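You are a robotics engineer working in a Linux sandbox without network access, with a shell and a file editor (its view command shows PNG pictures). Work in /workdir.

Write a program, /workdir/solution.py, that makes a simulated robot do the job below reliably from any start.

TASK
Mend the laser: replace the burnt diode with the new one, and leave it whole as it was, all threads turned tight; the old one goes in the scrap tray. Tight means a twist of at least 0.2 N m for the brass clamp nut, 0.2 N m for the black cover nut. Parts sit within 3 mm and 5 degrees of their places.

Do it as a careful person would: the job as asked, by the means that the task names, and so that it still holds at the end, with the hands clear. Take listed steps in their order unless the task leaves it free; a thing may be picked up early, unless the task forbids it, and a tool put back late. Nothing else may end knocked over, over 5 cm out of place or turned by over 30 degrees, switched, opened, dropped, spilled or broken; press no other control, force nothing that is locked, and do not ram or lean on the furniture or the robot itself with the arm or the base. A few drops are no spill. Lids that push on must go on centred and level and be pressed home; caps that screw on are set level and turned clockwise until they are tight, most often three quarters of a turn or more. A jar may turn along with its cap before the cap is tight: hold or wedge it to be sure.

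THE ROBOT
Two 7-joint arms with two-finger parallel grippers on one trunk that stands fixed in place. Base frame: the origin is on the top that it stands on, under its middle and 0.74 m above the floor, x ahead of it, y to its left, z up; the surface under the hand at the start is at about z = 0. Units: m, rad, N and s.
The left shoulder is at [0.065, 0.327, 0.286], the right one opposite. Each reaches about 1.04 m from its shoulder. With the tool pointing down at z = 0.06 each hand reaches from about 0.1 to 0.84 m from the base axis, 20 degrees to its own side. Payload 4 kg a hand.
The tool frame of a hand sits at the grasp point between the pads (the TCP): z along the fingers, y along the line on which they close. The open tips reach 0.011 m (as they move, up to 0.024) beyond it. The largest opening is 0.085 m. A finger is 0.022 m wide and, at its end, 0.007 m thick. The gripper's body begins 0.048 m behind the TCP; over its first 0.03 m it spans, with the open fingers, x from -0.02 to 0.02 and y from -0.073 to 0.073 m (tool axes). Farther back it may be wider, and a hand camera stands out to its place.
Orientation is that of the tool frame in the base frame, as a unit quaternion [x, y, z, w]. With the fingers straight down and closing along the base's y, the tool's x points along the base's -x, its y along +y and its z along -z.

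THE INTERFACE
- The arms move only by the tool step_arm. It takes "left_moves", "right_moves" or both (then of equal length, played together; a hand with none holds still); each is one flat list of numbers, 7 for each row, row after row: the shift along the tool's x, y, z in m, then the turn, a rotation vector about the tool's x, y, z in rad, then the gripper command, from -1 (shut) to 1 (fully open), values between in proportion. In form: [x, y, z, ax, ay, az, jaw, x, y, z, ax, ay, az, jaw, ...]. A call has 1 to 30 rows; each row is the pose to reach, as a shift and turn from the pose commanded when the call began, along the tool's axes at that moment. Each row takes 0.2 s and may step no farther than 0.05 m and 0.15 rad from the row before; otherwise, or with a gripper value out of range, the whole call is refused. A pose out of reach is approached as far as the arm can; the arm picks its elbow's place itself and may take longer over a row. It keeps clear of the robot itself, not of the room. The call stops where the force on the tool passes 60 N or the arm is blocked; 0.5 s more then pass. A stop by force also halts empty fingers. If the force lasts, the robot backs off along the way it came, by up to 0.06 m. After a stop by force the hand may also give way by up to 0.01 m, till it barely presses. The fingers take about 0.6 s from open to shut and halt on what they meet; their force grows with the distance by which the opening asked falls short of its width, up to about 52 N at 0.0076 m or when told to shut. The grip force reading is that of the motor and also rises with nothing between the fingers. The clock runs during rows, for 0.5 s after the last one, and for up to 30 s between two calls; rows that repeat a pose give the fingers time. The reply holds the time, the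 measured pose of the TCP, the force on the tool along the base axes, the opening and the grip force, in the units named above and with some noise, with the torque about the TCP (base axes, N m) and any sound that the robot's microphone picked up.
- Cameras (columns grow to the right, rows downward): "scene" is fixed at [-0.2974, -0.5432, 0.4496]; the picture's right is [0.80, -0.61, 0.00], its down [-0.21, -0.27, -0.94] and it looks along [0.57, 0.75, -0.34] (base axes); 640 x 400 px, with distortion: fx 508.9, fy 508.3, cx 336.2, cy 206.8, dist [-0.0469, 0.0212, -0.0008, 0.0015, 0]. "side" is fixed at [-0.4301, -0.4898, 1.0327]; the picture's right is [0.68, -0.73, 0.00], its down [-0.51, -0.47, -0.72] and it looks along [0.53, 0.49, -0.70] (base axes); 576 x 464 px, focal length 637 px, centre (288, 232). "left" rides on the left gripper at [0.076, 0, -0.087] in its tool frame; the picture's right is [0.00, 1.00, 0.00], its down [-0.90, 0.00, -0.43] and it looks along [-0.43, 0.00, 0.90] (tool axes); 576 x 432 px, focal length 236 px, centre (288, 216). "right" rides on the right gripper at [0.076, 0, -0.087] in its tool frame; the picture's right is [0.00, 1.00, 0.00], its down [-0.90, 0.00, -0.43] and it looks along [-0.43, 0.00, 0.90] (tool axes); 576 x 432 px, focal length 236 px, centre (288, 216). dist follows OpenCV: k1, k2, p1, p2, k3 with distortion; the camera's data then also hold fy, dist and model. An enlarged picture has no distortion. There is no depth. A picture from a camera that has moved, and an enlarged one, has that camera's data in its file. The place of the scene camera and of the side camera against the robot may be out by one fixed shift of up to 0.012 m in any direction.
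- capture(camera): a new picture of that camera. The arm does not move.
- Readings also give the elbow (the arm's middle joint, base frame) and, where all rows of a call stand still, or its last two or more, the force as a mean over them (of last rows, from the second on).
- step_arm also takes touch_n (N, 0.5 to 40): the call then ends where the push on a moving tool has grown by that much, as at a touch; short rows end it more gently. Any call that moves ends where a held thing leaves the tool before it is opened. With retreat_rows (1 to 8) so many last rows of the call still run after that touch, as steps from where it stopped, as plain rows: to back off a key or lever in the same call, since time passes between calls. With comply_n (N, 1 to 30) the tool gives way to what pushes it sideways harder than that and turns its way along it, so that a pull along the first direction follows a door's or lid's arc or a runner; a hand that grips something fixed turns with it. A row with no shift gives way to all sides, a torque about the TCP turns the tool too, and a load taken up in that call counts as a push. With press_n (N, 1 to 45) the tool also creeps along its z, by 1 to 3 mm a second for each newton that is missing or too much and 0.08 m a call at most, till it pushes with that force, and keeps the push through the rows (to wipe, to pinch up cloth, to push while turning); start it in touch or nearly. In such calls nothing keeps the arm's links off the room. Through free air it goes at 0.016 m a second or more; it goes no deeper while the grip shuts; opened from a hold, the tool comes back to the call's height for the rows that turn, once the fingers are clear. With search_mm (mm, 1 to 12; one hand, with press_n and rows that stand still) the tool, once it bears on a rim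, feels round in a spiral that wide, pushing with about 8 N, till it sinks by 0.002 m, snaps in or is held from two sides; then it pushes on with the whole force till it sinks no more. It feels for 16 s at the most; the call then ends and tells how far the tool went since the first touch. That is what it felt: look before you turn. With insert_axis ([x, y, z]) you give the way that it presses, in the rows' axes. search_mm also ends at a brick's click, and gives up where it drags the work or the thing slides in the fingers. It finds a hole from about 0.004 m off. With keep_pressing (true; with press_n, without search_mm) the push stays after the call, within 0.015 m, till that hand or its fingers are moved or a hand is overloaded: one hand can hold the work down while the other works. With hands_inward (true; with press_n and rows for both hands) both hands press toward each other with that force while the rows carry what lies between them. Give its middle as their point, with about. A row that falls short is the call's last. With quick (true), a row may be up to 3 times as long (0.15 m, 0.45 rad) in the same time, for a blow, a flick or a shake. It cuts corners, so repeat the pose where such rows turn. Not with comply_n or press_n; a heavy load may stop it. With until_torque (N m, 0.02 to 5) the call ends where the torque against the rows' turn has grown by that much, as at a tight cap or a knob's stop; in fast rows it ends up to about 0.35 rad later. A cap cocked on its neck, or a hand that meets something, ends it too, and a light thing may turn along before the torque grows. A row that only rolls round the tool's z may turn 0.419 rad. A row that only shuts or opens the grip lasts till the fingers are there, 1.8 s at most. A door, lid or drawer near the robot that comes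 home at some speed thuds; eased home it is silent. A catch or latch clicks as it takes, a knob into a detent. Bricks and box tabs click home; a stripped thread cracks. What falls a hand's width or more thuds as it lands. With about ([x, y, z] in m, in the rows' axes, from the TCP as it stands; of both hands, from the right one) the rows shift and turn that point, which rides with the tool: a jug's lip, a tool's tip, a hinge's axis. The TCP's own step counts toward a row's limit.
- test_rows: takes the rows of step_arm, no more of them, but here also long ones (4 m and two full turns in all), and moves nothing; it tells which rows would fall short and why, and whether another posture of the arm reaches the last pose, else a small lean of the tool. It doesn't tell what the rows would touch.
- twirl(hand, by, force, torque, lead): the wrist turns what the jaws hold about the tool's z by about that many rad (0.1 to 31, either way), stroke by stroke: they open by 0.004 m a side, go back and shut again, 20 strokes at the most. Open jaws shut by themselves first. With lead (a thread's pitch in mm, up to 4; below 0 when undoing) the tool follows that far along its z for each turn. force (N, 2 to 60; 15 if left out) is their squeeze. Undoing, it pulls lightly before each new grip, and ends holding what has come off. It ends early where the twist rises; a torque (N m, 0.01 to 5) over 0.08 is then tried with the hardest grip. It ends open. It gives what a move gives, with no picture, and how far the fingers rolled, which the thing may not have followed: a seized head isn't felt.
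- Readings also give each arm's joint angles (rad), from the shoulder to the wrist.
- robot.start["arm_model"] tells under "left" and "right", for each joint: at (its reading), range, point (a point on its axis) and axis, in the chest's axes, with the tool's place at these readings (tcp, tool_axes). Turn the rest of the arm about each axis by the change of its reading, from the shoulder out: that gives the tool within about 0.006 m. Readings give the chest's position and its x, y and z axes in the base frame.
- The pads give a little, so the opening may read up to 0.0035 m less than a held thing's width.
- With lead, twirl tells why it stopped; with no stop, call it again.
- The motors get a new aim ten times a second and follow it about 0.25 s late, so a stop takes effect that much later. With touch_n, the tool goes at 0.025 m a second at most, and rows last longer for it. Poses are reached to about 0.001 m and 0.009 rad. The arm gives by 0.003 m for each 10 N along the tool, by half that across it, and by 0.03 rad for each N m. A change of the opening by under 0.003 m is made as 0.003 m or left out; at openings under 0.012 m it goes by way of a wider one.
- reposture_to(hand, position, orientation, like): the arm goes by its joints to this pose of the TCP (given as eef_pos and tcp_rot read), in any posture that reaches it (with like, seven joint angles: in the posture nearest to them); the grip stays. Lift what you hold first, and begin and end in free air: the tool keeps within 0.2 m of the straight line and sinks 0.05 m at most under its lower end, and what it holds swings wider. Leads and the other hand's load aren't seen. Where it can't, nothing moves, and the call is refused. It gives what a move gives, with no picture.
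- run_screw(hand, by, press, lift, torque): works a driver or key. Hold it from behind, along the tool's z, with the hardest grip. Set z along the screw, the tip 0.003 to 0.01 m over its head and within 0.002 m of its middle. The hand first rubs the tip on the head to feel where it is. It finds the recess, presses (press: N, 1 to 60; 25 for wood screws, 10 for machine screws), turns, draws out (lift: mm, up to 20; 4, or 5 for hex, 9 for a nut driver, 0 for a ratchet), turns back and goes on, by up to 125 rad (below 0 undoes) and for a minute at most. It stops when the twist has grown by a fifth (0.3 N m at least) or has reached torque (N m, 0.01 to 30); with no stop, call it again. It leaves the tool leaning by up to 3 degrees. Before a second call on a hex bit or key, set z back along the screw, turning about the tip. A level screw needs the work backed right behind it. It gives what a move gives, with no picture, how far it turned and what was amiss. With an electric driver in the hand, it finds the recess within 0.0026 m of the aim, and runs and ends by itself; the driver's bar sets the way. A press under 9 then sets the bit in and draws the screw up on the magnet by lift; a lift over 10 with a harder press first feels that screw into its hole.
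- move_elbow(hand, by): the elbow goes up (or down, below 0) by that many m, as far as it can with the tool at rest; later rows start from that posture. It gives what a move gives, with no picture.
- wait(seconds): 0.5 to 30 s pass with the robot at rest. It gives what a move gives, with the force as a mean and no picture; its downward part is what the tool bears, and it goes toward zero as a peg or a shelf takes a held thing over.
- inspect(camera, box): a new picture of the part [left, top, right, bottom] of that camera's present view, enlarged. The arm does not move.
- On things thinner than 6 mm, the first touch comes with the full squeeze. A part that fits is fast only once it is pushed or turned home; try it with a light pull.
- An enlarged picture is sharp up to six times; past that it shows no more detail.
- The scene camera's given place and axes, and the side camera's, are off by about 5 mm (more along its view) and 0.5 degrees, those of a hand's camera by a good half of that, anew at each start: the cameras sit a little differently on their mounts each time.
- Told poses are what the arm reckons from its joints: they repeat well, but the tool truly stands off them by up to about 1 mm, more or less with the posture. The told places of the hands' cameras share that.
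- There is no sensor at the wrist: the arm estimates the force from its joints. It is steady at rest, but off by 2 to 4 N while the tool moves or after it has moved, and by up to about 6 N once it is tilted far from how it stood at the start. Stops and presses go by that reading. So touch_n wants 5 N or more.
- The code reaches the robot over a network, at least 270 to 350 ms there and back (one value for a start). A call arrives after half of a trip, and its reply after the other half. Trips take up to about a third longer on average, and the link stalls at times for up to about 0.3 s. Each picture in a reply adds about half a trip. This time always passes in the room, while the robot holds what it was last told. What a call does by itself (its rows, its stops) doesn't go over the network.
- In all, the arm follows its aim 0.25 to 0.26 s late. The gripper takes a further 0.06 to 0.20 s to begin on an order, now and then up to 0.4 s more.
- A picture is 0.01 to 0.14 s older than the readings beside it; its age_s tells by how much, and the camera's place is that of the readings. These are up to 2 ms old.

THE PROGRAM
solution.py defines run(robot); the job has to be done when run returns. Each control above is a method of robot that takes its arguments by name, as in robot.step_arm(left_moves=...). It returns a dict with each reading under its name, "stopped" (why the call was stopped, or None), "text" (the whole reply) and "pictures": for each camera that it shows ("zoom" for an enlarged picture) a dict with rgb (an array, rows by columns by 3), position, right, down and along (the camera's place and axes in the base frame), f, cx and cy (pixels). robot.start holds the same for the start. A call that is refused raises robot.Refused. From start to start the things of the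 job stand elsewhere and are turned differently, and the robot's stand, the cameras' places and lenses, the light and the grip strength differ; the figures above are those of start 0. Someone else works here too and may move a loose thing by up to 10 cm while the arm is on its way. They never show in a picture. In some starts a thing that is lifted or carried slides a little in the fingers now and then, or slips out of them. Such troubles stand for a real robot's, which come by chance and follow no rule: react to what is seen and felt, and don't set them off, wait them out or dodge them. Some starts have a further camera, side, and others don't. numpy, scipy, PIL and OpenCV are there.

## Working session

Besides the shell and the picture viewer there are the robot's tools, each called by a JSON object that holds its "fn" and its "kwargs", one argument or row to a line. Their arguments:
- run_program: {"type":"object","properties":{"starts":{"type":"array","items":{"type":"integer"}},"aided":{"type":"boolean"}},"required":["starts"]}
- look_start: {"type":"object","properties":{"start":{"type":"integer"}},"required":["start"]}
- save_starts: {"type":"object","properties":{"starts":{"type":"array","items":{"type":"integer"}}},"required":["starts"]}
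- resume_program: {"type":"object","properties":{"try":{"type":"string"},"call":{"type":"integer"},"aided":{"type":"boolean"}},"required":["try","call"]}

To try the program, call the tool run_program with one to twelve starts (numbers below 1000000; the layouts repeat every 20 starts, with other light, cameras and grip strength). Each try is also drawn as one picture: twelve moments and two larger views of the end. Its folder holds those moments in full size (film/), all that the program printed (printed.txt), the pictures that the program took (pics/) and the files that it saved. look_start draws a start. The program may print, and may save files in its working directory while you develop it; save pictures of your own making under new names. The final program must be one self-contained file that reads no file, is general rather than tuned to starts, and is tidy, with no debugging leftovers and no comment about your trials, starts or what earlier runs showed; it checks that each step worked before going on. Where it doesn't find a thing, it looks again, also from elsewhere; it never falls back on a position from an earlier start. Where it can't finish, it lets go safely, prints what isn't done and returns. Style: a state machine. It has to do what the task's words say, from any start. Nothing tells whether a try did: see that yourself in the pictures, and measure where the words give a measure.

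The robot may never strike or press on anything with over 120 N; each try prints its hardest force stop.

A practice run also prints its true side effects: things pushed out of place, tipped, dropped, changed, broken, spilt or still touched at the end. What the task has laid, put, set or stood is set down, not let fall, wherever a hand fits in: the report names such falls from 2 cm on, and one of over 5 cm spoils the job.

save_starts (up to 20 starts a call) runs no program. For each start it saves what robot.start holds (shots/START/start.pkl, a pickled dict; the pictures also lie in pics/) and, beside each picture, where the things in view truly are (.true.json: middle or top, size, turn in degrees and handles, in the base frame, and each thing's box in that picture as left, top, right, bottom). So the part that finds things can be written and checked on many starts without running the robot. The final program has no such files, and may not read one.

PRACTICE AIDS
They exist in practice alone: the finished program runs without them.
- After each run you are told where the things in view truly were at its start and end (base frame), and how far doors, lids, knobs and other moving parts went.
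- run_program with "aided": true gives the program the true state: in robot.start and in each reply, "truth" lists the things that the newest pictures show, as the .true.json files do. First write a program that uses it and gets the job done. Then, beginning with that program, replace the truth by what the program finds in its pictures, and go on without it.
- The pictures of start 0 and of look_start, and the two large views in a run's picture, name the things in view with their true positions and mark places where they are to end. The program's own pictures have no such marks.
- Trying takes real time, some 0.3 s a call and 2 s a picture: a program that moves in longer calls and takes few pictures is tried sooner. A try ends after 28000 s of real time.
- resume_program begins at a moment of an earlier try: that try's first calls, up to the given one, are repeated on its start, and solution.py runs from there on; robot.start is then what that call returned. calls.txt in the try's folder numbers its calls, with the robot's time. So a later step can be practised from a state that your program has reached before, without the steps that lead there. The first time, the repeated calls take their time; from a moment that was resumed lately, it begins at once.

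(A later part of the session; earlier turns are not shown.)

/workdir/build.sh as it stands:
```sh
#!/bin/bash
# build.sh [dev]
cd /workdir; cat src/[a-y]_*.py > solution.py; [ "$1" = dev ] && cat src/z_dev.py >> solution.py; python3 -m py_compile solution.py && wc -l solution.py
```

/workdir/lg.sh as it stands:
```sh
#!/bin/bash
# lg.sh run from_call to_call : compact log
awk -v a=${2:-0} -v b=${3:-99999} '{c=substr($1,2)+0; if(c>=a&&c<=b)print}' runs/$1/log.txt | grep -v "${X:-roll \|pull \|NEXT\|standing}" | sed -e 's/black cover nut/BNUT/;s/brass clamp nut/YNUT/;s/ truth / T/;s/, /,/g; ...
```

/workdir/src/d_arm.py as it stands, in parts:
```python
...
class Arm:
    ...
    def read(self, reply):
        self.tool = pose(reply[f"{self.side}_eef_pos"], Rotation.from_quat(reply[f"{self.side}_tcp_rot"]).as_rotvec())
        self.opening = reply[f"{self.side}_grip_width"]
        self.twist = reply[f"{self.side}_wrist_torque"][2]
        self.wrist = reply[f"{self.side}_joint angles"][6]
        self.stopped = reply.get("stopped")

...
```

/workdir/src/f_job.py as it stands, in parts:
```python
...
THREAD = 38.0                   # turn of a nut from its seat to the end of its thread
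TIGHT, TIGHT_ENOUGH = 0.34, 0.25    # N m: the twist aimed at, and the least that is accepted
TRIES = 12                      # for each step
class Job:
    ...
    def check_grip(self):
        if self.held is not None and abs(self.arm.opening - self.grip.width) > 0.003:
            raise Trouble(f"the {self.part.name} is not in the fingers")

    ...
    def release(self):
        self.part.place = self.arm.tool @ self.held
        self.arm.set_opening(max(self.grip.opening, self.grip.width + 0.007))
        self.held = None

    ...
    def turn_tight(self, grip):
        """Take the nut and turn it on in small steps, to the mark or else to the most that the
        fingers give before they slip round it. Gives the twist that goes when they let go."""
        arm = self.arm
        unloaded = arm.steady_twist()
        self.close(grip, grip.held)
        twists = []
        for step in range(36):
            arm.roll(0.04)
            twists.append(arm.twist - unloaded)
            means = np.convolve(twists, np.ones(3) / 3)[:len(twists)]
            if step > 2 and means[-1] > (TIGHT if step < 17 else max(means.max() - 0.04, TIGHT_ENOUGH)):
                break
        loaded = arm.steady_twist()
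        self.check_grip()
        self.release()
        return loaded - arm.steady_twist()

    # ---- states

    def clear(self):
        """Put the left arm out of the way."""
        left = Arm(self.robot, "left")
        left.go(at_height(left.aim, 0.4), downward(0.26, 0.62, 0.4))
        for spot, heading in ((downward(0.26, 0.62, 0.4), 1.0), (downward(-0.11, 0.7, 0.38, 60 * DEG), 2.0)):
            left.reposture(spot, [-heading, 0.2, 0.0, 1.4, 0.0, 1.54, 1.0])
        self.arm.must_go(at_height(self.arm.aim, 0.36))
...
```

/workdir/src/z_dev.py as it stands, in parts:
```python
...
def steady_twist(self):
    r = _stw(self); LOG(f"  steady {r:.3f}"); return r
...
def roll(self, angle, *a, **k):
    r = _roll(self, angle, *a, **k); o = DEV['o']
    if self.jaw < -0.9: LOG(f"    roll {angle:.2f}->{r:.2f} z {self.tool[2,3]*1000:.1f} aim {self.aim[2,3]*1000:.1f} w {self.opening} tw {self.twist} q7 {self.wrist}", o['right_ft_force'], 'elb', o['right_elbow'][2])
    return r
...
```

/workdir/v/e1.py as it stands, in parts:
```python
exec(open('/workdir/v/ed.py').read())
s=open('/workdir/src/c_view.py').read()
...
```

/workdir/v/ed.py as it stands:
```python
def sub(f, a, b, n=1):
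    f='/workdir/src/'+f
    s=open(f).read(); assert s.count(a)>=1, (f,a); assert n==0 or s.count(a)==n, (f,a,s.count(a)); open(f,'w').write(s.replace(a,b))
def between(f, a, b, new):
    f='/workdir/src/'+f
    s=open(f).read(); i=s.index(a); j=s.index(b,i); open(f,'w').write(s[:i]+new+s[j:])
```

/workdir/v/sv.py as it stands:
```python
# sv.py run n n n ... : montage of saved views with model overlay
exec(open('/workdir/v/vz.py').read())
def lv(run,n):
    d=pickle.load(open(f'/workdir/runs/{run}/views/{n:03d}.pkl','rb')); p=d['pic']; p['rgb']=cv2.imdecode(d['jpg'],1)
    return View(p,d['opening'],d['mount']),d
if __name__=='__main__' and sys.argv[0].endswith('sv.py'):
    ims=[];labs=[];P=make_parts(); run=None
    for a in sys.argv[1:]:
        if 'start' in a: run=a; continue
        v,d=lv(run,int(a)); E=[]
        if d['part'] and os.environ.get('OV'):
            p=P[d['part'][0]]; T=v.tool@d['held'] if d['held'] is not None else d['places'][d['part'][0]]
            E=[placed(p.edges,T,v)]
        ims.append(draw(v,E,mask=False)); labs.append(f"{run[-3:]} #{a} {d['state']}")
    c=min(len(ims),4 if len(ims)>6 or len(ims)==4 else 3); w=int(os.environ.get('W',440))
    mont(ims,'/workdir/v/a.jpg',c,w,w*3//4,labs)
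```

{"fn": "run_program", "kwargs": {
  "starts": [2,10],
  "aided": true
}}

```text
start 2: the program ran to its end; ended at 2315 s after 1576 calls; force stops 0; side effects: none; picture: runs/026_start2/film.png
truly, at the start (base frame, m): diode middle [0.347, 0.018, 0.008], turned 178.0 degrees; red laser cover middle [0.21, 0.22, 0.07], turned -90.0 degrees; black cover nut middle [0.21, 0.288, 0.11], turned -90.0 degrees; black cover nut middle [0.21, 0.152, 0.11], turned -90.0 degrees; scrap tray top [0.149, 0.021, 0.004], turned 50.0 degrees; laser leaflet middle [0.495, 0.235, 0.133], turned -91.0 degrees; diode keeper middle [0.308, -0.042, 0.01], turned -78.0 degrees; scrap tray middle [0.149, 0.021, 0.013], turned -130.0 degrees
truly, at the end (base frame, m): diode middle [0.227, 0.236, 0.042], turned -90.0 degrees; red laser cover middle [0.21, 0.22, 0.069], turned -90.0 degrees; black cover nut middle [0.21, 0.288, 0.11], turned -49.0 degrees; black cover nut middle [0.21, 0.152, 0.11], turned -102.0 degrees; burnt diode middle [0.153, 0.03, 0.012], turned 76.0 degrees; scrap tray top [0.149, 0.021, 0.004], turned 50.0 degrees; scrap tray middle [0.149, 0.021, 0.013], turned -130.0 degrees; laser leaflet middle [0.495, 0.235, 0.133], turned -91.0 degrees; diode keeper middle [0.308, -0.042, 0.01], turned -78.0 degrees
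the laser is mended
time 2314.7 calls 1576 pics 77 cpu 33

start 10: the program ran to its end; ended at 2129 s after 1410 calls; force stops 0; side effects: none; picture: runs/026_start10/film.png
truly, at the start (base frame, m): diode middle [0.378, -0.024, 0.008], turned -179.0 degrees; red laser cover middle [0.26, 0.12, 0.07], turned -90.0 degrees; black cover nut middle [0.26, 0.188, 0.11], turned -90.0 degrees; black cover nut middle [0.26, 0.052, 0.11], turned -90.0 degrees; scrap tray top [0.195, -0.09, 0.004], turned -26.0 degrees; diode keeper middle [0.35, -0.115, 0.01], turned -90.0 degrees; laser leaflet middle [0.536, 0.112, 0.133], turned -87.0 degrees; scrap tray middle [0.195, -0.09, 0.013], turned 154.0 degrees
truly, at the end (base frame, m): diode middle [0.277, 0.137, 0.042], turned -90.0 degrees; red laser cover middle [0.26, 0.121, 0.069], turned -90.0 degrees; black cover nut middle [0.26, 0.188, 0.11], turned -102.0 degrees; black cover nut middle [0.26, 0.052, 0.11], turned -103.0 degrees; burnt diode middle [0.202, -0.082, 0.012], turned 61.0 degrees; scrap tray top [0.195, -0.09, 0.004], turned -26.0 degrees; scrap tray middle [0.195, -0.09, 0.013], turned 154.0 degrees; laser leaflet middle [0.536, 0.112, 0.133], turned -87.0 degrees; diode keeper middle [0.35, -0.115, 0.01], turned -90.0 degrees
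the laser is mended
time 2128.8 calls 1410 pics 74 cpu 27
```

```bash
cd /workdir; for r in 026_start2 026_start10; do echo $r; grep -h "PRINT\|TURN_TIGHT\|REFUSED\|SOUND\|grip (\|stop " runs/$r/log.txt | cut -c1-150 | head -70; done
```

```text
026_start2
[29 55]   grip (210.3,152.7,131.5|y-90.0 t180.0) lean -0 w 0.0256 o 0.0350 mountable True put 0.00 0.0s
[115 223]   grip (210.2,288.6,131.5|y-90.0 t180.0) lean -0 w 0.0256 o 0.0350 mountable True put 0.00 0.0s
[238 437]   grip (210.2,220.5,130.0|y-90.0 t180.0) lean -0 w 0.014 o 0.0300 mountable True put 0.00 0.0s
[266 476]   grip (210.5,220.5,104.5|y-105.1 t180.0) lean -0 w 0.0196 o 0.0320 mountable True put 0.00 0.0s
[296 520]   grip (199.4,236.5,87.5|y-90.0 t180.0) lean -0 w 0.0256 o 0.0350 mountable True put 0.00 0.0s
[381 685]   grip (189.2,236.2,76.0|y-0.1 t180.0) lean -0 w 0.0157 o 0.0230 mountable True put 0.00 0.0s
[408 725]   grip (228.8,231.6,62.9|y-90.2 t155.0) lean 25 w 0.0156 o 0.0240 mountable True put 0.13 0.0s
[439 774]   grip (347.2,19.0,22.5|y-91.9 t180.0) lean -0 w 0.05 o 0.0590 mountable False put 0.00 3.3s
[465 816]   grip (465.9,-127.3,28.9|y179.9 t155.0) lean 25 w 0.0156 o 0.0240 mountable True put 0.13 0.1s
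[506 872]   grip (335.7,-126.1,26.0|y-90.4 t180.0) lean -0 w 0.0157 o 0.0230 mountable True put 0.00 0.0s
[550 929]   grip (275.3,-124.8,28.5|y-90.0 t180.0) lean -0 w 0.0256 o 0.0350 mountable True put 0.00 0.0s
[587 985]     stop stopped in row 5 (right hand): the torque grew by the amount asked; th [0.1996, 0.236, 0.0934] [-0.2, -0.1, -0.8] [-0.13, -0.13, -0
[642 1043]   TURN_TIGHT -0.015
[683 1145]     stop stopped in row 11 (right hand): the torque grew by the amount asked; t [0.1992, 0.2362, 0.0873] [0.4, 1.3, -1.3] [-0.14, -0.01, -0
[711 1176]   TURN_TIGHT 0.213
[713 1179]     stop stopped in row 2 (right hand): the torque grew by the amount asked; th [0.2, 0.237, 0.0879] [0.2, 0.1, -1.8] [-0.19, -0.25, -0.28]
[735 1202]   TURN_TIGHT 0.098
[737 1205]     stop stopped in row 3 (right hand): the torque grew by the amount asked; th [0.1996, 0.2366, 0.0873] [-0.2, -0.2, -1.4] [-0.21, -0.19, 
[781 1251]   TURN_TIGHT 0.210
[783 1254]     stop stopped in row 2 (right hand): the torque grew by the amount asked; th [0.1993, 0.2361, 0.0867] [-0.1, 0.2, -1.0] [-0.07, 0.04, -0
[805 1279]   TURN_TIGHT 0.145
[807 1282]     stop stopped in row 3 (right hand): the torque grew by the amount asked; th [0.1995, 0.2363, 0.0879] [-0.3, 0.0, 0.5] [-0.13, -0.24, -0
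[842 1319]   TURN_TIGHT 0.195
[844 1322]     stop stopped in row 2 (right hand): the torque grew by the amount asked; th [0.1993, 0.236, 0.0874] [-0.5, 1.5, -1.6] [-0.06, -0.19, -0
[867 1347]   TURN_TIGHT 0.210
[869 1350]     stop stopped in row 3 (right hand): the torque grew by the amount asked; th [0.1994, 0.2364, 0.0878] [-1.0, 1.7, -1.4] [-0.17, -0.29, -
[891 1373]   TURN_TIGHT 0.185
[893 1376]     stop stopped in row 2 (right hand): the torque grew by the amount asked; th [0.199, 0.2361, 0.0875] [-0.5, 2.2, -0.6] [-0.18, -0.33, -0
[915 1399]   TURN_TIGHT 0.195
[917 1401]     stop stopped in row 2 (right hand): the torque grew by the amount asked; th [0.1991, 0.236, 0.0874] [0.2, 0.1, -0.6] [-0.03, 0.07, -0.2
[939 1424]   TURN_TIGHT 0.278
[946 1435]   grip (460.2,-305.2,90.5|y-104.9 t180.0) lean -0 w 0.0196 o 0.0320 mountable True put 0.00 0.1s
[982 1486]   grip (325.5,-285.2,116.0|y-89.9 t180.0) lean -0 w 0.014 o 0.0300 mountable True put 0.00 0.0s
[1017 1534]   grip (400.6,-109.4,28.5|y-90.0 t180.0) lean -0 w 0.0256 o 0.0350 mountable True put 0.00 0.0s
[1118 1722]     stop stopped in row 14 (right hand): the torque grew by the amount asked; t [0.2107, 0.2882, 0.1311] [0.0, -0.8, 1.0] [0.1, 0.05, -0.4
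[1149 1756]   TURN_TIGHT 0.107
[1151 1758]     stop stopped in row 2 (right hand): the torque grew by the amount asked; th [0.2102, 0.2886, 0.1318] [-1.4, 1.5, -1.0] [-0.27, -0.28, 
[1199 1809]   TURN_TIGHT 0.142
[1201 1812]     stop stopped in row 3 (right hand): the torque grew by the amount asked; th [0.2105, 0.2884, 0.1315] [-0.1, 0.4, -0.1] [-0.16, -0.02, 
[1255 1870]   TURN_TIGHT -0.015
[1257 1873]     stop stopped in row 3 (right hand): the torque grew by the amount asked; th [0.2103, 0.2884, 0.1315] [-0.9, 1.5, -0.6] [-0.3, -0.35, -
[1279 1897]   TURN_TIGHT 0.198
[1303 1930]   TURN_TIGHT 0.168
[1305 1938]     stop stopped in row 15 (right hand): the torque grew by the amount asked; t [0.2094, 0.2889, 0.1307] [-1.1, 1.4, 0.2] [-0.3, -0.26, -0
[1329 1967]   TURN_TIGHT 0.122
[1331 1972]     stop stopped in row 12 (right hand): the torque grew by the amount asked; t [0.2105, 0.2883, 0.1305] [-0.3, 1.7, 0.2] [-0.3, -0.2, -0.
[1354 2000]   TURN_TIGHT 0.128
[1356 2002]     stop stopped in row 2 (right hand): the torque grew by the amount asked; th [0.2102, 0.2889, 0.1308] [-0.6, 0.5, -0.5] [-0.1, -0.26, -
[1378 2026]   TURN_TIGHT 0.240
[1380 2028]     stop stopped in row 2 (right hand): the torque grew by the amount asked; th [0.21, 0.2885, 0.1314] [0.3, 0.5, -0.4] [-0.17, -0.1, -0.2
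[1402 2051]   TURN_TIGHT 0.280
[1408 2058]   grip (401.0,-154.4,28.5|y-90.0 t180.0) lean -0 w 0.0256 o 0.0350 mountable True put 0.00 0.1s
[1486 2212]     stop stopped in row 19 (right hand): the torque grew by the amount asked; t [0.2101, 0.1525, 0.1311] [-1.9, 1.7, -0.3] [-0.28, -0.58, 
[1516 2246]   TURN_TIGHT 0.182
[1518 2249]     stop stopped in row 3 (right hand): the torque grew by the amount asked; th [0.2108, 0.1526, 0.1308] [-0.9, -0.6, -0.3] [-0.03, -0.06,
[1540 2273]   TURN_TIGHT 0.025
[1542 2276]     stop stopped in row 3 (right hand): the torque grew by the amount asked; th [0.2104, 0.153, 0.1311] [-0.2, 0.9, 0.3] [-0.25, -0.28, -0
[1573 2311]   TURN_TIGHT 0.260
[1576 2315] PRINT the laser is mended
[1576 2315] PRINT time 2314.7 calls 1576 pics 77 cpu 33
026_start10
[29 56]   grip (260.9,52.0,131.5|y-90.0 t180.0) lean -0 w 0.0256 o 0.0350 mountable True put 0.00 0.0s
[113 223]   grip (260.6,187.8,131.5|y-90.0 t180.0) lean -0 w 0.0256 o 0.0350 mountable True put 0.00 0.0s
[195 391]   grip (260.4,119.5,130.0|y-90.1 t180.0) lean -0 w 0.014 o 0.0300 mountable True put 0.00 0.0s
[222 429]   grip (261.0,119.6,104.5|y-105.0 t180.0) lean -0 w 0.0196 o 0.0320 mountable True put 0.00 0.0s
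[253 474]   grip (249.8,135.9,87.5|y-90.0 t180.0) lean -0 w 0.0256 o 0.0350 mountable True put 0.00 0.0s
[339 646]   grip (239.0,135.5,76.0|y-0.2 t180.0) lean -0 w 0.0157 o 0.0230 mountable True put 0.00 0.0s
[366 685]   grip (278.2,130.7,62.9|y-90.1 t155.0) lean 25 w 0.0156 o 0.0240 mountable True put 0.13 0.0s
[399 735]   grip (373.1,-24.3,28.9|y-179.1 t155.0) lean 25 w 0.0156 o 0.0240 mountable True put 0.13 0.1s
[439 790]   grip (319.8,-204.4,26.0|y-89.8 t180.0) lean -0 w 0.0157 o 0.0230 mountable True put 0.00 0.0s
[485 852]   grip (380.7,-199.6,28.5|y-90.0 t180.0) lean -0 w 0.0256 o 0.0350 mountable True put 0.00 0.0s
[561 1012]     stop stopped in row 18 (right hand): the torque grew by the amount asked; t [0.2495, 0.1354, 0.0873] [0.3, -1.2, -0.8] [0.23, 0.01, -0.
[586 1041]   TURN_TIGHT 0.120
[588 1045]     stop stopped in row 5 (right hand): the torque grew by the amount asked; th [0.2496, 0.1355, 0.0872] [0.2, 0.0, -0.3] [-0.02, 0.06, -0.
[620 1080]   TURN_TIGHT 0.212
[622 1083]     stop stopped in row 5 (right hand): the torque grew by the amount asked; th [0.2495, 0.1355, 0.0869] [-0.5, -0.2, -0.2] [0.0, -0.05, -0
[644 1108]   TURN_TIGHT 0.148
[646 1110]     stop stopped in row 2 (right hand): the torque grew by the amount asked; th [0.2496, 0.1359, 0.0875] [0.5, 0.4, -0.7] [-0.1, 0.07, -0.2
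[668 1134]   TURN_TIGHT 0.150
[670 1136]     stop stopped in row 2 (right hand): the torque grew by the amount asked; th [0.2495, 0.1358, 0.0877] [-1.0, 0.3, -1.0] [-0.03, 0.02, -0
[692 1160]   TURN_TIGHT 0.168
[694 1163]     stop stopped in row 3 (right hand): the torque grew by the amount asked; th [0.2498, 0.1358, 0.0877] [0.3, 1.3, -1.0] [-0.16, -0.12, -0
[716 1187]   TURN_TIGHT 0.173
[718 1189]     stop stopped in row 2 (right hand): the torque grew by the amount asked; th [0.2494, 0.1353, 0.0872] [-0.3, -0.2, -1.1] [-0.03, -0.01, 
[740 1214]   TURN_TIGHT 0.210
[742 1216]     stop stopped in row 2 (right hand): the torque grew by the amount asked; th [0.2492, 0.1352, 0.0873] [0.9, 0.2, -1.6] [-0.11, 0.09, -0.
[764 1240]   TURN_TIGHT 0.190
[766 1243]     stop stopped in row 2 (right hand): the torque grew by the amount asked; th [0.2494, 0.1356, 0.0872] [-0.6, -0.2, 0.1] [-0.02, -0.29, -
[792 1271]   TURN_TIGHT 0.190
[794 1273]     stop stopped in row 2 (right hand): the torque grew by the amount asked; th [0.2496, 0.1355, 0.0879] [0.8, -1.3, -0.5] [0.19, 0.23, -0.
[818 1298]   TURN_TIGHT 0.265
[825 1310]   grip (459.6,-399.4,90.5|y-104.8 t180.0) lean -0 w 0.0196 o 0.0320 mountable True put 0.00 0.1s
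[864 1364]   grip (325.0,-384.8,116.0|y-90.0 t180.0) lean -0 w 0.014 o 0.0300 mountable True put 0.00 0.0s
[902 1416]   grip (454.9,-265.6,28.5|y-90.0 t180.0) lean -0 w 0.0256 o 0.0350 mountable True put 0.00 0.0s
[982 1576]     stop stopped in row 18 (right hand): the torque grew by the amount asked; t [0.2605, 0.1877, 0.1314] [0.0, -0.1, -2.5] [0.02, 0.08, -0.
[1004 1602]   TURN_TIGHT 0.117
[1006 1605]     stop stopped in row 2 (right hand): the torque grew by the amount asked; th [0.2607, 0.188, 0.1313] [-1.2, 0.6, -1.2] [0.02, -0.19, 0.
[1030 1631]   TURN_TIGHT 0.235
[1032 1634]     stop stopped in row 4 (right hand): the torque grew by the amount asked; th [0.2607, 0.1877, 0.1318] [0.5, -0.4, 0.0] [-0.13, 0.11, 0.
[1057 1661]   TURN_TIGHT 0.188
[1059 1665]     stop stopped in row 4 (right hand): the torque grew by the amount asked; th [0.2606, 0.1876, 0.1319] [0.1, -0.1, -0.1] [0.4, 0.03, 0.0
[1084 1692]   TURN_TIGHT 0.198
[1086 1695]     stop stopped in row 2 (right hand): the torque grew by the amount asked; th [0.2604, 0.1873, 0.1316] [-0.6, -0.6, -1.6] [0.06, -0.06, 
[1113 1724]   TURN_TIGHT 0.208
[1115 1727]     stop stopped in row 2 (right hand): the torque grew by the amount asked; th [0.2606, 0.1876, 0.1317] [-1.6, -1.7, -1.0] [0.39, -0.12, 
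[1141 1755]   TURN_TIGHT 0.275
[1148 1764]   grip (389.8,-255.3,28.5|y-90.0 t180.0) lean -0 w 0.0256 o 0.0350 mountable True put 0.00 0.2s
[1218 1908]     stop stopped in row 17 (right hand): the torque grew by the amount asked; t [0.2605, 0.0526, 0.1319] [-1.8, -1.0, -1.6] [0.23, -0.17, 
[1240 1935]   TURN_TIGHT 0.195
[1242 1938]     stop stopped in row 2 (right hand): the torque grew by the amount asked; th [0.2602, 0.0514, 0.1322] [-0.3, -0.5, -0.8] [0.09, 0.06, -
[1267 1965]   TURN_TIGHT 0.145
[1269 1969]     stop stopped in row 7 (right hand): the torque grew by the amount asked; th [0.2606, 0.0515, 0.1315] [-1.3, -0.7, -2.2] [-0.17, -0.09,
[1294 1999]   TURN_TIGHT 0.193
[1296 2001]     stop stopped in row 2 (right hand): the torque grew by the amount asked; th [0.2611, 0.0526, 0.1324] [-1.2, 1.6, -0.9] [0.02, -0.11, -
[1323 2031]   TURN_TIGHT 0.150
[1325 2033]     stop stopped in row 2 (right hand): the torque grew by the amount asked; th [0.2601, 0.0518, 0.1322] [-0.4, -0.5, -0.7] [0.02, 0.02, -
[1351 2062]   TURN_TIGHT 0.203
[1353 2065]     stop stopped in row 3 (right hand): the torque grew by the amount asked; th [0.2608, 0.0519, 0.1317] [-0.3, 0.1, -1.0] [-0.04, 0.01, -
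[1379 2094]   TURN_TIGHT 0.212
[1381 2097]     stop stopped in row 2 (right hand): the torque grew by the amount asked; th [0.2602, 0.0517, 0.1321] [-1.8, -0.5, 0.1] [-0.11, -0.07, 
[1407 2125]   TURN_TIGHT 0.292
[1410 2129] PRINT the laser is mended
[1410 2129] PRINT time 2128.8 calls 1410 pics 74 cpu 27
```

```bash
cd /workdir; awk '{c=substr($1,2)+0; if(c>=555&&c<=700)print}' runs/026_start10/log.txt | sed -e 's/ aim [0-9.]*//; s/\] elb.*//' | cut -c1-110; sed -n 575,600p runs/026_start10/calls.txt | cut -c1-200; grep -i "tight\|twist\|turn" runs/026_start10/printed.txt | head; ls runs/026_start10
```

```text
[561 1012]     stop stopped in row 18 (right hand): the torque grew by the amount asked; t [0.2495, 0.1354, 0.
[561 1012]     roll 5.50->3.27 z 87.3 w 0.0259 tw -0.09 q7 -0.545 [0.3, -1.2, -0.8
[569 1023]   steady -0.070
[571 1025]     roll 0.04->0.04 z 87.5 w 0.0255 tw 0.11 q7 2.386 [-1.2, 2.0, -1.0
[572 1026]     roll 0.04->0.03 z 87.5 w 0.0255 tw 0.13 q7 2.354 [-0.1, 0.8, -0.7
[573 1028]     roll 0.04->0.04 z 87.5 w 0.0255 tw 0.16 q7 2.316 [-0.6, 0.3, -1.2
[574 1028]     roll 0.04->0.04 z 87.5 w 0.0255 tw 0.23 q7 2.276 [0.7, -0.8, -1.3
[575 1030]     roll 0.04->0.04 z 87.5 w 0.0255 tw 0.24 q7 2.239 [0.5, -0.5, -1.0
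[576 1031]     roll 0.04->0.03 z 87.4 w 0.0255 tw 0.32 q7 2.206 [-0.6, 0.2, -0.5
[577 1032]     roll 0.04->0.04 z 87.4 w 0.0255 tw 0.42 q7 2.168 [0.9, -1.3, -0.6
[581 1036]   steady 0.185
[586 1041]   steady 0.065
[586 1041]   TURN_TIGHT 0.120
[588 1045]     stop stopped in row 5 (right hand): the torque grew by the amount asked; th [0.2496, 0.1355, 0.
[588 1045]     roll 5.23->0.65 z 87.2 w 0.0252 tw -0.25 q7 1.538 [0.2, 0.0, -0.3
[596 1054]   steady 0.007
[598 1057]     roll 0.04->0.03 z 87.4 w 0.0255 tw 0.42 q7 2.398 [-0.2, -0.4, -0.4
[599 1058]     roll 0.04->0.04 z 87.4 w 0.0259 tw 0.19 q7 2.358 [0.5, 0.2, -1.4
[600 1059]     roll 0.04->0.04 z 87.3 w 0.0259 tw 0.24 q7 2.321 [0.5, -0.1, -1.7
[601 1060]     roll 0.04->0.04 z 87.3 w 0.0259 tw 0.29 q7 2.278 [-0.2, 0.1, -1.2
[602 1061]     roll 0.04->0.04 z 87.3 w 0.0259 tw 0.33 q7 2.241 [-1.6, -2.3, -0.8
[603 1062]     roll 0.04->0.04 z 87.3 w 0.0259 tw 0.24 q7 2.208 [-1.2, -2.1, -1.1
[604 1063]     roll 0.04->0.04 z 87.3 w 0.0255 tw 0.3 q7 2.164 [0.2, -0.9, -1.5
[605 1064]     roll 0.04->0.04 z 87.3 w 0.0255 tw 0.23 q7 2.126 [0.2, 0.0, -0.9
[606 1065]     roll 0.04->0.04 z 87.3 w 0.0255 tw 0.1 q7 2.08 [0.2, -0.2, -0.7
[607 1066]     roll 0.04->0.04 z 87.3 w 0.0252 tw 0.2 q7 2.044 [0.6, -0.6, -1.4
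[608 1067]     roll 0.04->0.04 z 87.3 w 0.0252 tw 0.21 q7 2.011 [1.0, -1.1, -0.7
[609 1068]     roll 0.04->0.04 z 87.3 w 0.0252 tw 0.26 q7 1.972 [0.6, -1.6, -0.1
[610 1069]     roll 0.04->0.04 z 87.3 w 0.0252 tw 0.39 q7 1.937 [0.3, -1.3, 0.3
[611 1070]     roll 0.04->0.04 z 87.3 w 0.0255 tw 0.47 q7 1.901 [0.8, -1.3, -0.1
[615 1074]   steady 0.215
[620 1080]   steady 0.003
[620 1080]   TURN_TIGHT 0.212
[622 1083]     stop stopped in row 5 (right hand): the torque grew by the amount asked; th [0.2495, 0.1355, 0.
[622 1083]     roll 4.97->0.54 z 86.9 w 0.0255 tw -0.1 q7 1.381 [-0.5, -0.2, -0.2
[630 1093]   steady -0.188
[632 1095]     roll 0.04->0.03 z 87.6 w 0.0255 tw 0.41 q7 2.375 [0.3, 0.4, -1.5
[633 1096]     roll 0.04->0.04 z 87.6 w 0.0255 tw 0.39 q7 2.34 [0.2, 0.2, -1.3
[634 1097]     roll 0.04->0.04 z 87.6 w 0.0255 tw 0.38 q7 2.295 [-0.1, 0.4, -1.0
[635 1098]     roll 0.04->0.04 z 87.6 w 0.0259 tw 0.35 q7 2.26 [0.0, -0.3, -0.6
[639 1102]   steady 0.133
[644 1108]   steady -0.015
[644 1108]   TURN_TIGHT 0.148
[646 1110]     stop stopped in row 2 (right hand): the torque grew by the amount asked; th [0.2496, 0.1359, 0.
[646 1110]     roll 5.35->0.11 z 87.5 w 0.0259 tw -0.2 q7 2.155 [0.5, 0.4, -0.7
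[654 1119]   steady -0.025
[656 1121]     roll 0.04->0.02 z 87.9 w 0.0252 tw 0.4 q7 2.379 [2.1, -0.1, -1.7
[657 1122]     roll 0.04->0.04 z 87.9 w 0.0255 tw 0.41 q7 2.344 [1.5, -0.4, -1.2
[658 1123]     roll 0.04->0.05 z 87.9 w 0.0255 tw 0.33 q7 2.302 [1.9, -0.6, -1.5
[659 1124]     roll 0.04->0.04 z 87.8 w 0.0255 tw 0.29 q7 2.26 [1.2, -0.4, -1.0
[663 1128]   steady 0.040
[668 1134]   steady -0.110
[668 1134]   TURN_TIGHT 0.150
[670 1136]     stop stopped in row 2 (right hand): the torque grew by the amount asked; th [0.2495, 0.1358, 0.
[670 1136]     roll 5.35->0.06 z 87.7 w 0.0259 tw -0.29 q7 2.199 [-1.0, 0.3, -1.0
[678 1145]   steady -0.068
[680 1147]     roll 0.04->0.02 z 87.9 w 0.0252 tw 0.33 q7 2.381 [1.2, -0.6, -1.4
[681 1148]     roll 0.04->0.04 z 87.9 w 0.0252 tw 0.36 q7 2.34 [1.2, -0.4, -1.5
[682 1150]     roll 0.04->0.04 z 87.9 w 0.0255 tw 0.47 q7 2.304 [0.8, 0.1, -0.9
[683 1150]     roll 0.04->0.04 z 87.9 w 0.0255 tw 0.48 q7 2.258 [0.8, 0.4, -1.1
[687 1155]   steady 0.225
[692 1160]   steady 0.057
[692 1160]   TURN_TIGHT 0.168
[694 1163]     stop stopped in row 3 (right hand): the torque grew by the amount asked; th [0.2498, 0.1358, 0.
[694 1163]     roll 5.34->0.43 z 87.7 w 0.0252 tw -0.22 q7 1.831 [0.3, 1.3, -1.0
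575 1029.6 s step_arm
576 1030.6 s step_arm
577 1031.6 s step_arm
578 1032.6 s step_arm
579 1033.7 s step_arm
580 1034.7 s step_arm
581 1035.7 s step_arm
582 1037.0 s step_arm
583 1038.0 s step_arm
584 1039.0 s step_arm
585 1040.1 s step_arm
586 1041.1 s step_arm
587 1042.7 s step_arm
588 1044.8 s step_arm
589 1045.8 s step_arm
590 1047.1 s step_arm
591 1048.8 s step_arm
592 1050.0 s step_arm
593 1051.0 s step_arm
594 1052.1 s step_arm
595 1053.2 s step_arm
596 1054.2 s step_arm
597 1055.6 s step_arm
598 1056.7 s step_arm
599 1057.7 s step_arm
600 1058.7 s step_arm
calls.txt
film
film.png
log.txt
pics
printed.txt
solution.py
states
views
```

```bash
cd /workdir; for r in 026_start10 026_start2; do grep "roll -\?[1-9]" runs/$r/log.txt | awk '{printf "%s:%s ", substr($4,1,4), $12} END {print ""}' | fold -w 200; done; awk '{c=substr($1,2)+0; if(c>=580&&c<=740)print}' runs/026_start2/log.txt | grep "roll\|steady" | awk '{ if($3=="steady") printf "\n S %s | ", $4; else printf "%s ", $12 } END {print ""}'
```

```text
-2.2:-0.05 -5.5:-0.11 -5.5:0.02 -5.5:-0.09 -5.5:-0.12 -5.5:0.0 -5.5:-0.04 -5.5:0.0 -2.8:0.08 -5.5:-0.03 -5.5:-0.15 -5.5:-0.16 -5.5:-0.09 -5.5:-0.01 -5.5:-0.09 -5.5:-0.06 -2.8:-0.03 -5.5:-0.12 -5.5:-0.
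13 -5.5:-0.1 -5.5:-0.1 -5.5:-0.21 -5.5:-0.19 -5.5:-0.06 2.42:0.01 5.50:0.02 5.50:-0.13 5.50:-0.15 5.50:-0.02 5.50:0.02 5.50:-0.01 5.50:-0.09 5.23:-0.25 4.97:-0.1 5.35:-0.2 5.35:-0.29 5.34:-0.22 5.34:-
0.16 5.35:-0.08 5.34:-0.1 5.31:-0.13 2.42:-0.02 5.50:-0.03 5.50:-0.02 5.50:0.01 5.50:0.04 5.50:0.01 5.50:-0.04 5.50:-0.16 5.35:0.04 5.26:0.04 5.24:0.0 5.24:-0.34 5.15:-0.3 2.42:0.11 5.50:-0.04 5.50:-0
.04 5.50:0.0 5.50:0.02 5.50:-0.01 5.50:-0.07 5.50:-0.27 5.36:-0.14 5.25:-0.07 5.24:-0.15 5.31:-0.21 5.22:-0.18 5.22:-0.11 
-2.4:-0.15 -5.5:0.03 -5.5:-0.18 -5.5:-0.12 -5.5:-0.24 -5.5:-0.07 -5.5:-0.08 -5.5:-0.13 -3.3:-0.11 -3.3:-0.01 -3.3:-0.09 -3.3:-0.11 -3.3:-0.16 -3.3:-0.17 -3.3:-0.14 -3.3:-0.13 -3.3:-0.1 -3.3:-0.2 -3.3:
-0.13 -3.3:0.0 -2.6:-0.1 -5.2:-0.06 -5.2:-0.15 -5.2:-0.2 -5.2:0.03 -5.2:-0.18 -5.2:-0.24 -5.2:0.04 2.42:-0.04 5.50:-0.01 4.13:-0.13 5.50:-0.15 5.50:-0.08 5.50:-0.11 5.50:-0.21 5.50:0.04 5.50:-0.36 5.1
2:-0.28 5.35:-0.09 4.50:-0.16 5.35:-0.28 5.00:-0.19 5.35:-0.35 5.34:-0.41 5.34:-0.24 2.42:-0.01 3.30:-0.21 3.30:-0.06 3.30:-0.1 3.30:-0.17 3.30:-0.08 3.30:-0.09 3.30:-0.14 3.30:-0.03 3.30:-0.11 3.30:0
.0 3.30:-0.42 2.82:-0.2 2.17:-0.28 1.95:-0.26 3.16:0.16 3.15:-0.28 3.16:-0.21 3.15:-0.34 3.15:-0.26 2.20:0.03 5.50:-0.22 5.50:-0.12 5.50:-0.05 5.50:-0.17 5.50:-0.1 5.50:-0.08 5.50:-0.29 5.04:-0.23 5.3
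5:-0.15 
-0.04 -0.01 
 S -0.090 | -0.05 -0.06 -0.07 -0.08 -0.07 -0.04 -0.11 -0.14 -0.16 -0.11 -0.15 -0.11 -0.09 -0.03 -0.03 -0.05 -0.03 0.01 -0.02 -0.05 -0.05 -0.06 -0.12 -0.11 -0.15 -0.2 -0.19 -0.21 -0.24 -0.08 -0.1 -0.14 -0.04 0.01 -0.02 -0.09 
 S -0.098 | 
 S -0.082 | -0.13 -0.15 -0.08 -0.11 -0.21 0.04 -0.36 
 S -0.050 | 0.28 0.15 0.06 0.0 0.02 0.01 0.11 0.17 0.3 0.53 
 S 0.230 | 
 S 0.018 | -0.28 
 S -0.190 | 0.16 0.14 0.17 0.19 
 S 0.080 | 
 S -0.017 | -0.09 
```

```bash
cd /workdir; awk '{c=substr($1,2)+0; if(c>=735)print}' runs/026_start2/log.txt | grep "roll 0.04\|steady" | awk '{ if($3=="steady") {n++; printf " [%s] ", $4; if(n%3==0) print ""} else printf "%s ", $12 } END {print ""}'
```

```text
 [-0.017]  [-0.073] 0.27 0.25 0.22 0.16 0.08 0.04 -0.11 -0.02 0.05 0.14 0.23 0.25 0.21 0.13 0.12 0.15 0.2 0.08 0.04 -0.02 -0.01 -0.14 -0.01 0.09 0.23 0.36  [0.113] 
 [-0.098]  [-0.225] 0.28 0.29 0.2 0.26  [0.070] 
 [-0.075]  [-0.110] 0.26 0.21 0.17 0.15 0.16 0.23 0.2 0.14 0.15 0.01 0.13 0.32 0.42  [0.225] 
 [0.030]  [-0.117] 0.39 0.37 0.22 0.25  [0.075] 
 [-0.135]  [-0.155] 0.33 0.36 0.3 0.35  [0.120] 
 [-0.065]  [-0.195] 0.17 0.34 0.42 0.39  [0.177] 
 [-0.018]  [-0.112] 0.12 0.18 0.31 0.29  [0.120] 
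 [-0.158]  [-0.120] 0.0 0.08 0.07 0.13 0.0 0.01 0.02 0.18 0.1 0.19 0.17 0.24 0.43  [0.005] 
 [-0.102]  [-0.045] 0.48 0.32 0.21 0.22 0.25 0.21 0.11 0.14 0.07 0.05 0.04 0.06 0.14 0.16 0.32 0.23 0.23 0.18 0.12 0.06 0.08 0.03 0.0 -0.05 -0.08 0.04 0.17 0.28 0.34 0.32  [0.030] 
 [-0.112]  [-0.022] 0.34 0.31 0.37 0.24 0.18 0.03 0.21 -0.01 0.01 -0.36 -0.06 0.06 0.23 0.19 0.35 0.34 0.24 0.32 0.23 0.15 0.08 -0.04 0.0 -0.07 -0.21 -0.03 0.1 0.24 0.29 0.31 -0.04 0.22 0.15 0.09 0.07 0.06  [-0.158] 
 [-0.143]  [-0.050] 0.39 0.54 0.31 0.35  [0.155] 
 [-0.043]  [-0.035] 0.39 0.3 0.37 0.3  [0.110] 
 [-0.058]  [-0.062] 0.29 0.29 0.31 0.32  [0.065] 
 [-0.057]  [-0.143] 0.17 0.14 0.19 0.29  [-0.025] 
 [-0.152]  [-0.143] 0.16 0.21 0.34 0.33  [0.100] 
 [-0.140]  [-0.235] 0.02 0.06 0.26 0.3  [0.100] 
 [-0.180]  [-0.083] 0.22 0.25 0.18 0.21 0.19 0.08 0.01 -0.01 0.11 0.15 0.34 0.3  [-0.015] 
 [-0.198]  [-0.138] 0.2 0.25 0.24 0.16  [-0.037] 
 [-0.062]  [-0.125] 0.25 0.28 0.11 0.25 0.14 0.04 0.08 -0.07 0.08 0.2 0.22 0.16 0.36  [0.130] 
 [-0.130] 
```

```bash
cd /workdir; cat > /tmp/e.py <<'EOF'
exec(open('/workdir/v/ed.py').read())
f='f_job.py'
between(f,"        twists = []\n        for step in range(36):","    # ---- states","""        twists = [unloaded] * 2
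        for step in range(36):
            arm.roll(0.04)
            twists.append(arm.twist)
            loads = np.convolve(twists, np.ones(3) / 3, "valid") - unloaded
            if loads[-1] > (TIGHT if step < 17 else max(loads.max() - 0.04, TIGHT_ENOUGH)):
                break
        self.check_grip()
        self.release()
        return np.mean(twists[-3:]) - arm.steady_twist()

""")
sub(f,"TIGHT, TIGHT_ENOUGH = 0.34, 0.25 ","TIGHT, TIGHT_ENOUGH = 0.35, 0.27 ")
EOF
python3 /tmp/e.py; ./lg.sh 026_start2 430 510; python3 v/sv.py 026_start2 38 39 40 41 42 43 44 45
```

```text
[431 759]   sink -0.5 lateral [0.4259 0.1101] [-0.5,0.1,2.7]
[433 762]   set_down (153.2,29.6,4.0|y165.5 t0.0) True sure True tool (154.6,34.8,67.1|y76.5 t155.3) place (153.5,29.6,11.5|y165.4 t0.0) q [0.688,1.297,-1.368,1.604,0.96,
[433 762] CHECK burnt diode (154.6,34.8,67.1|y76.5 t155.3) w 0.0244
[434 762]   see#39 burnt diode (153.5,29.9,11.6|y165.6 t0.0)  [0.9] T[0.153,0.03,0.012] 76.0 12
[434 762] FIND new diode (154.6,34.8,67.1|y76.5 t155.3) w 0.0244
[438 774]   see#40 new diode (346.9,19.0,7.1|y-92.0 t0.4)  [0.78] T[0.347,0.018,0.008] 178.0 0
[438 774] GRASP new diode (349.4,18.5,159.5|y177.9 t179.9) w 0.0244
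[439 774]   grip (347.2,19.0,22.5|y-91.9 t180.0) lean -0 w 0.05 o 0.0590 mountable False put 0.00 3.3s
[443 785]   see#41 new diode (346.6,18.0,5.9|y-91.2 t2.1)  [0.75,0.25,0.8] T[0.347,0.018,0.008] 178.0 0
[447 792] LIFT new diode (347.2,19.0,22.7|y-91.5 t180.0) w 0.05
[448 794] PARK new diode (347.1,18.7,42.3|y-91.5 t180.0) w 0.05
[452 800]   held#42 new diode change(0.1,-0.2,0.0|y-0.5 t0.0) vs nominal(-0.2,1.3,7.4|y-90.4 t25.3) [0.95] w 0.05
[459 808]   sink -0.3 lateral [0.3722 0.2616] [-1.6,-0.8,1.5]
[461 812]   set_down (470.0,-125.0,0.0|y-90.0 t0.0) True sure True tool (470.1,-124.7,57.0|y-89.8 t179.6) place (470.3,-124.8,7.8|y-90.3 t0.0) q [0.019,0.817,-0.71,1.773,
[461 812] FIND new diode (470.1,-124.7,57.0|y-89.8 t179.6) w 0.0588
[464 816]   see#43 new diode (470.3,-127.3,6.9|y-90.1 t0.0)  [0.8] T[0.47,-0.127,0.008] 180.0 17
[464 816] GRASP new diode (470.0,-124.8,160.2|y179.5 t180.0) w 0.0588
[465 816]   grip (465.9,-127.3,28.9|y179.9 t155.0) lean 25 w 0.0156 o 0.0240 mountable True put 0.13 0.1s
[469 823]   see#44 new diode (470.8,-127.0,7.8|y-90.1 t0.2)  [0.92] T[0.47,-0.127,0.008] 180.0 17
[473 829] LIFT new diode (466.5,-126.8,28.9|y180.0 t155.0) w 0.0155
[474 831] FIT new diode (465.9,-127.2,49.4|y180.0 t154.9) w 0.0155
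[477 838]   held#45 new diode change(-0.2,-0.1,0.2|y0.1 t0.0) vs nominal(-0.2,-0.6,0.1|y0.1 t0.0) [0.95] w 0.0155
[480 843]   held#46 new diode change(-0.0,-0.0,-0.1|y0.1 t0.0) vs nominal(-0.2,-0.6,0.0|y0.1 t0.0) [1.0] w 0.0155
[499 864]   sink -0.3 lateral [-0.0638  0.373 ] [-0.8,0.7,0.3]
[501 866] CHECK new diode (229.5,231.8,97.1|y-90.4 t155.0) w 0.0244
[502 866]   see#47 new diode (228.3,236.2,41.1|y-0.2 t0.0) off(-0.3,0.0,-0.9|y-0.1 t0.0) [0.84] T[0.228,0.236,0.042] -90.0 15
[502 866] FIND clamp bar (229.5,231.8,97.1|y-90.4 t155.0) w 0.0244
[505 872]   see#48 clamp bar (335.7,-136.3,-0.5|y-90.3 t0.9)  [0.91] T[0.335,-0.139,0.005] 180.0 0
[505 872] GRASP clamp bar (336.8,-138.0,160.6|y-90.2 t179.8) w 0.0244
[506 872]   grip (335.7,-126.1,26.0|y-90.4 t180.0) lean -0 w 0.0157 o 0.0230 mountable True put 0.00 0.0s
[510 877]   see#49 clamp bar (335.4,-136.1,-0.6|y-90.3 t0.2)  [0.95] T[0.335,-0.139,0.005] 180.0 0
```

View /workdir/v/a.jpg

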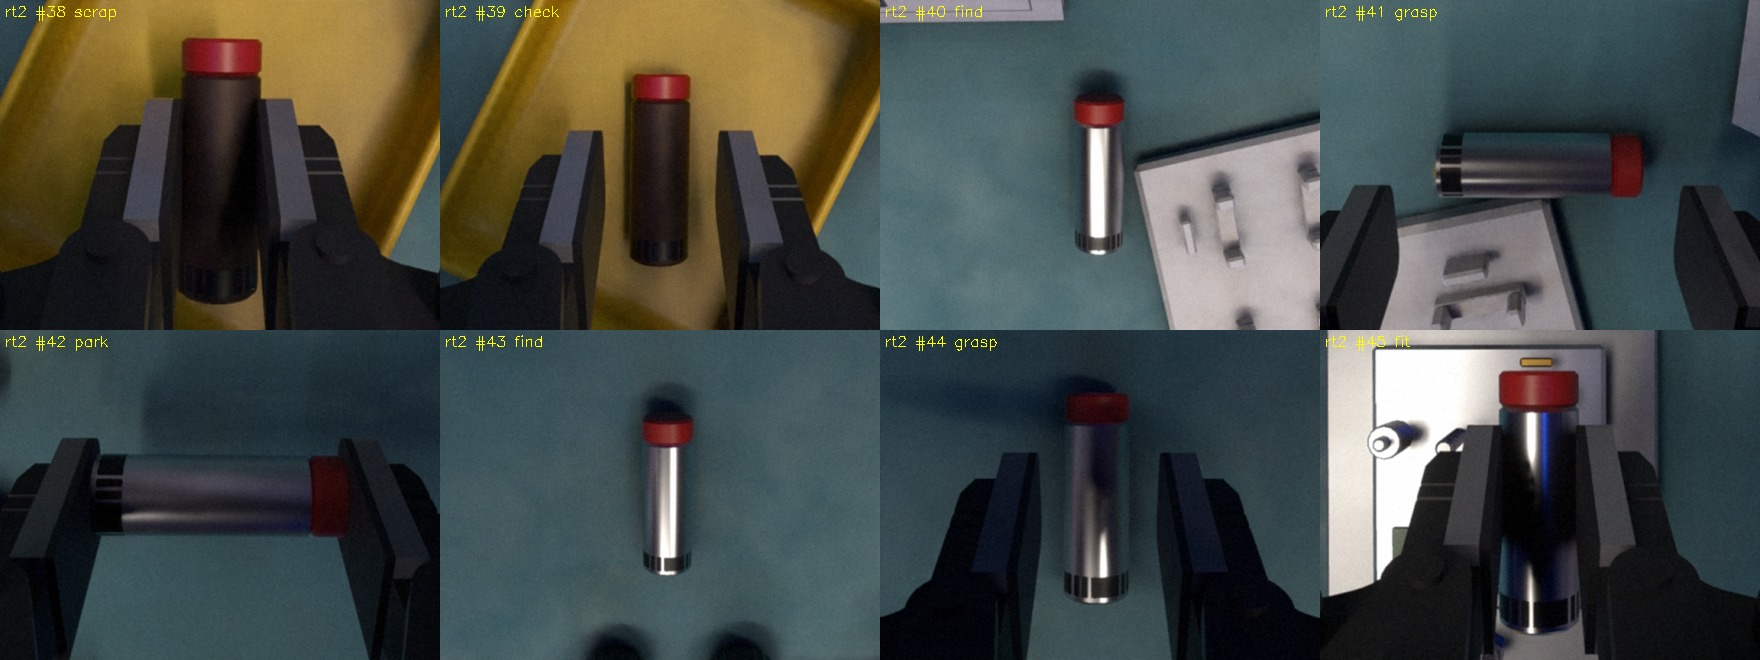

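```bash
cd /workdir; ./build.sh dev
```

```text
1807 solution.py
```

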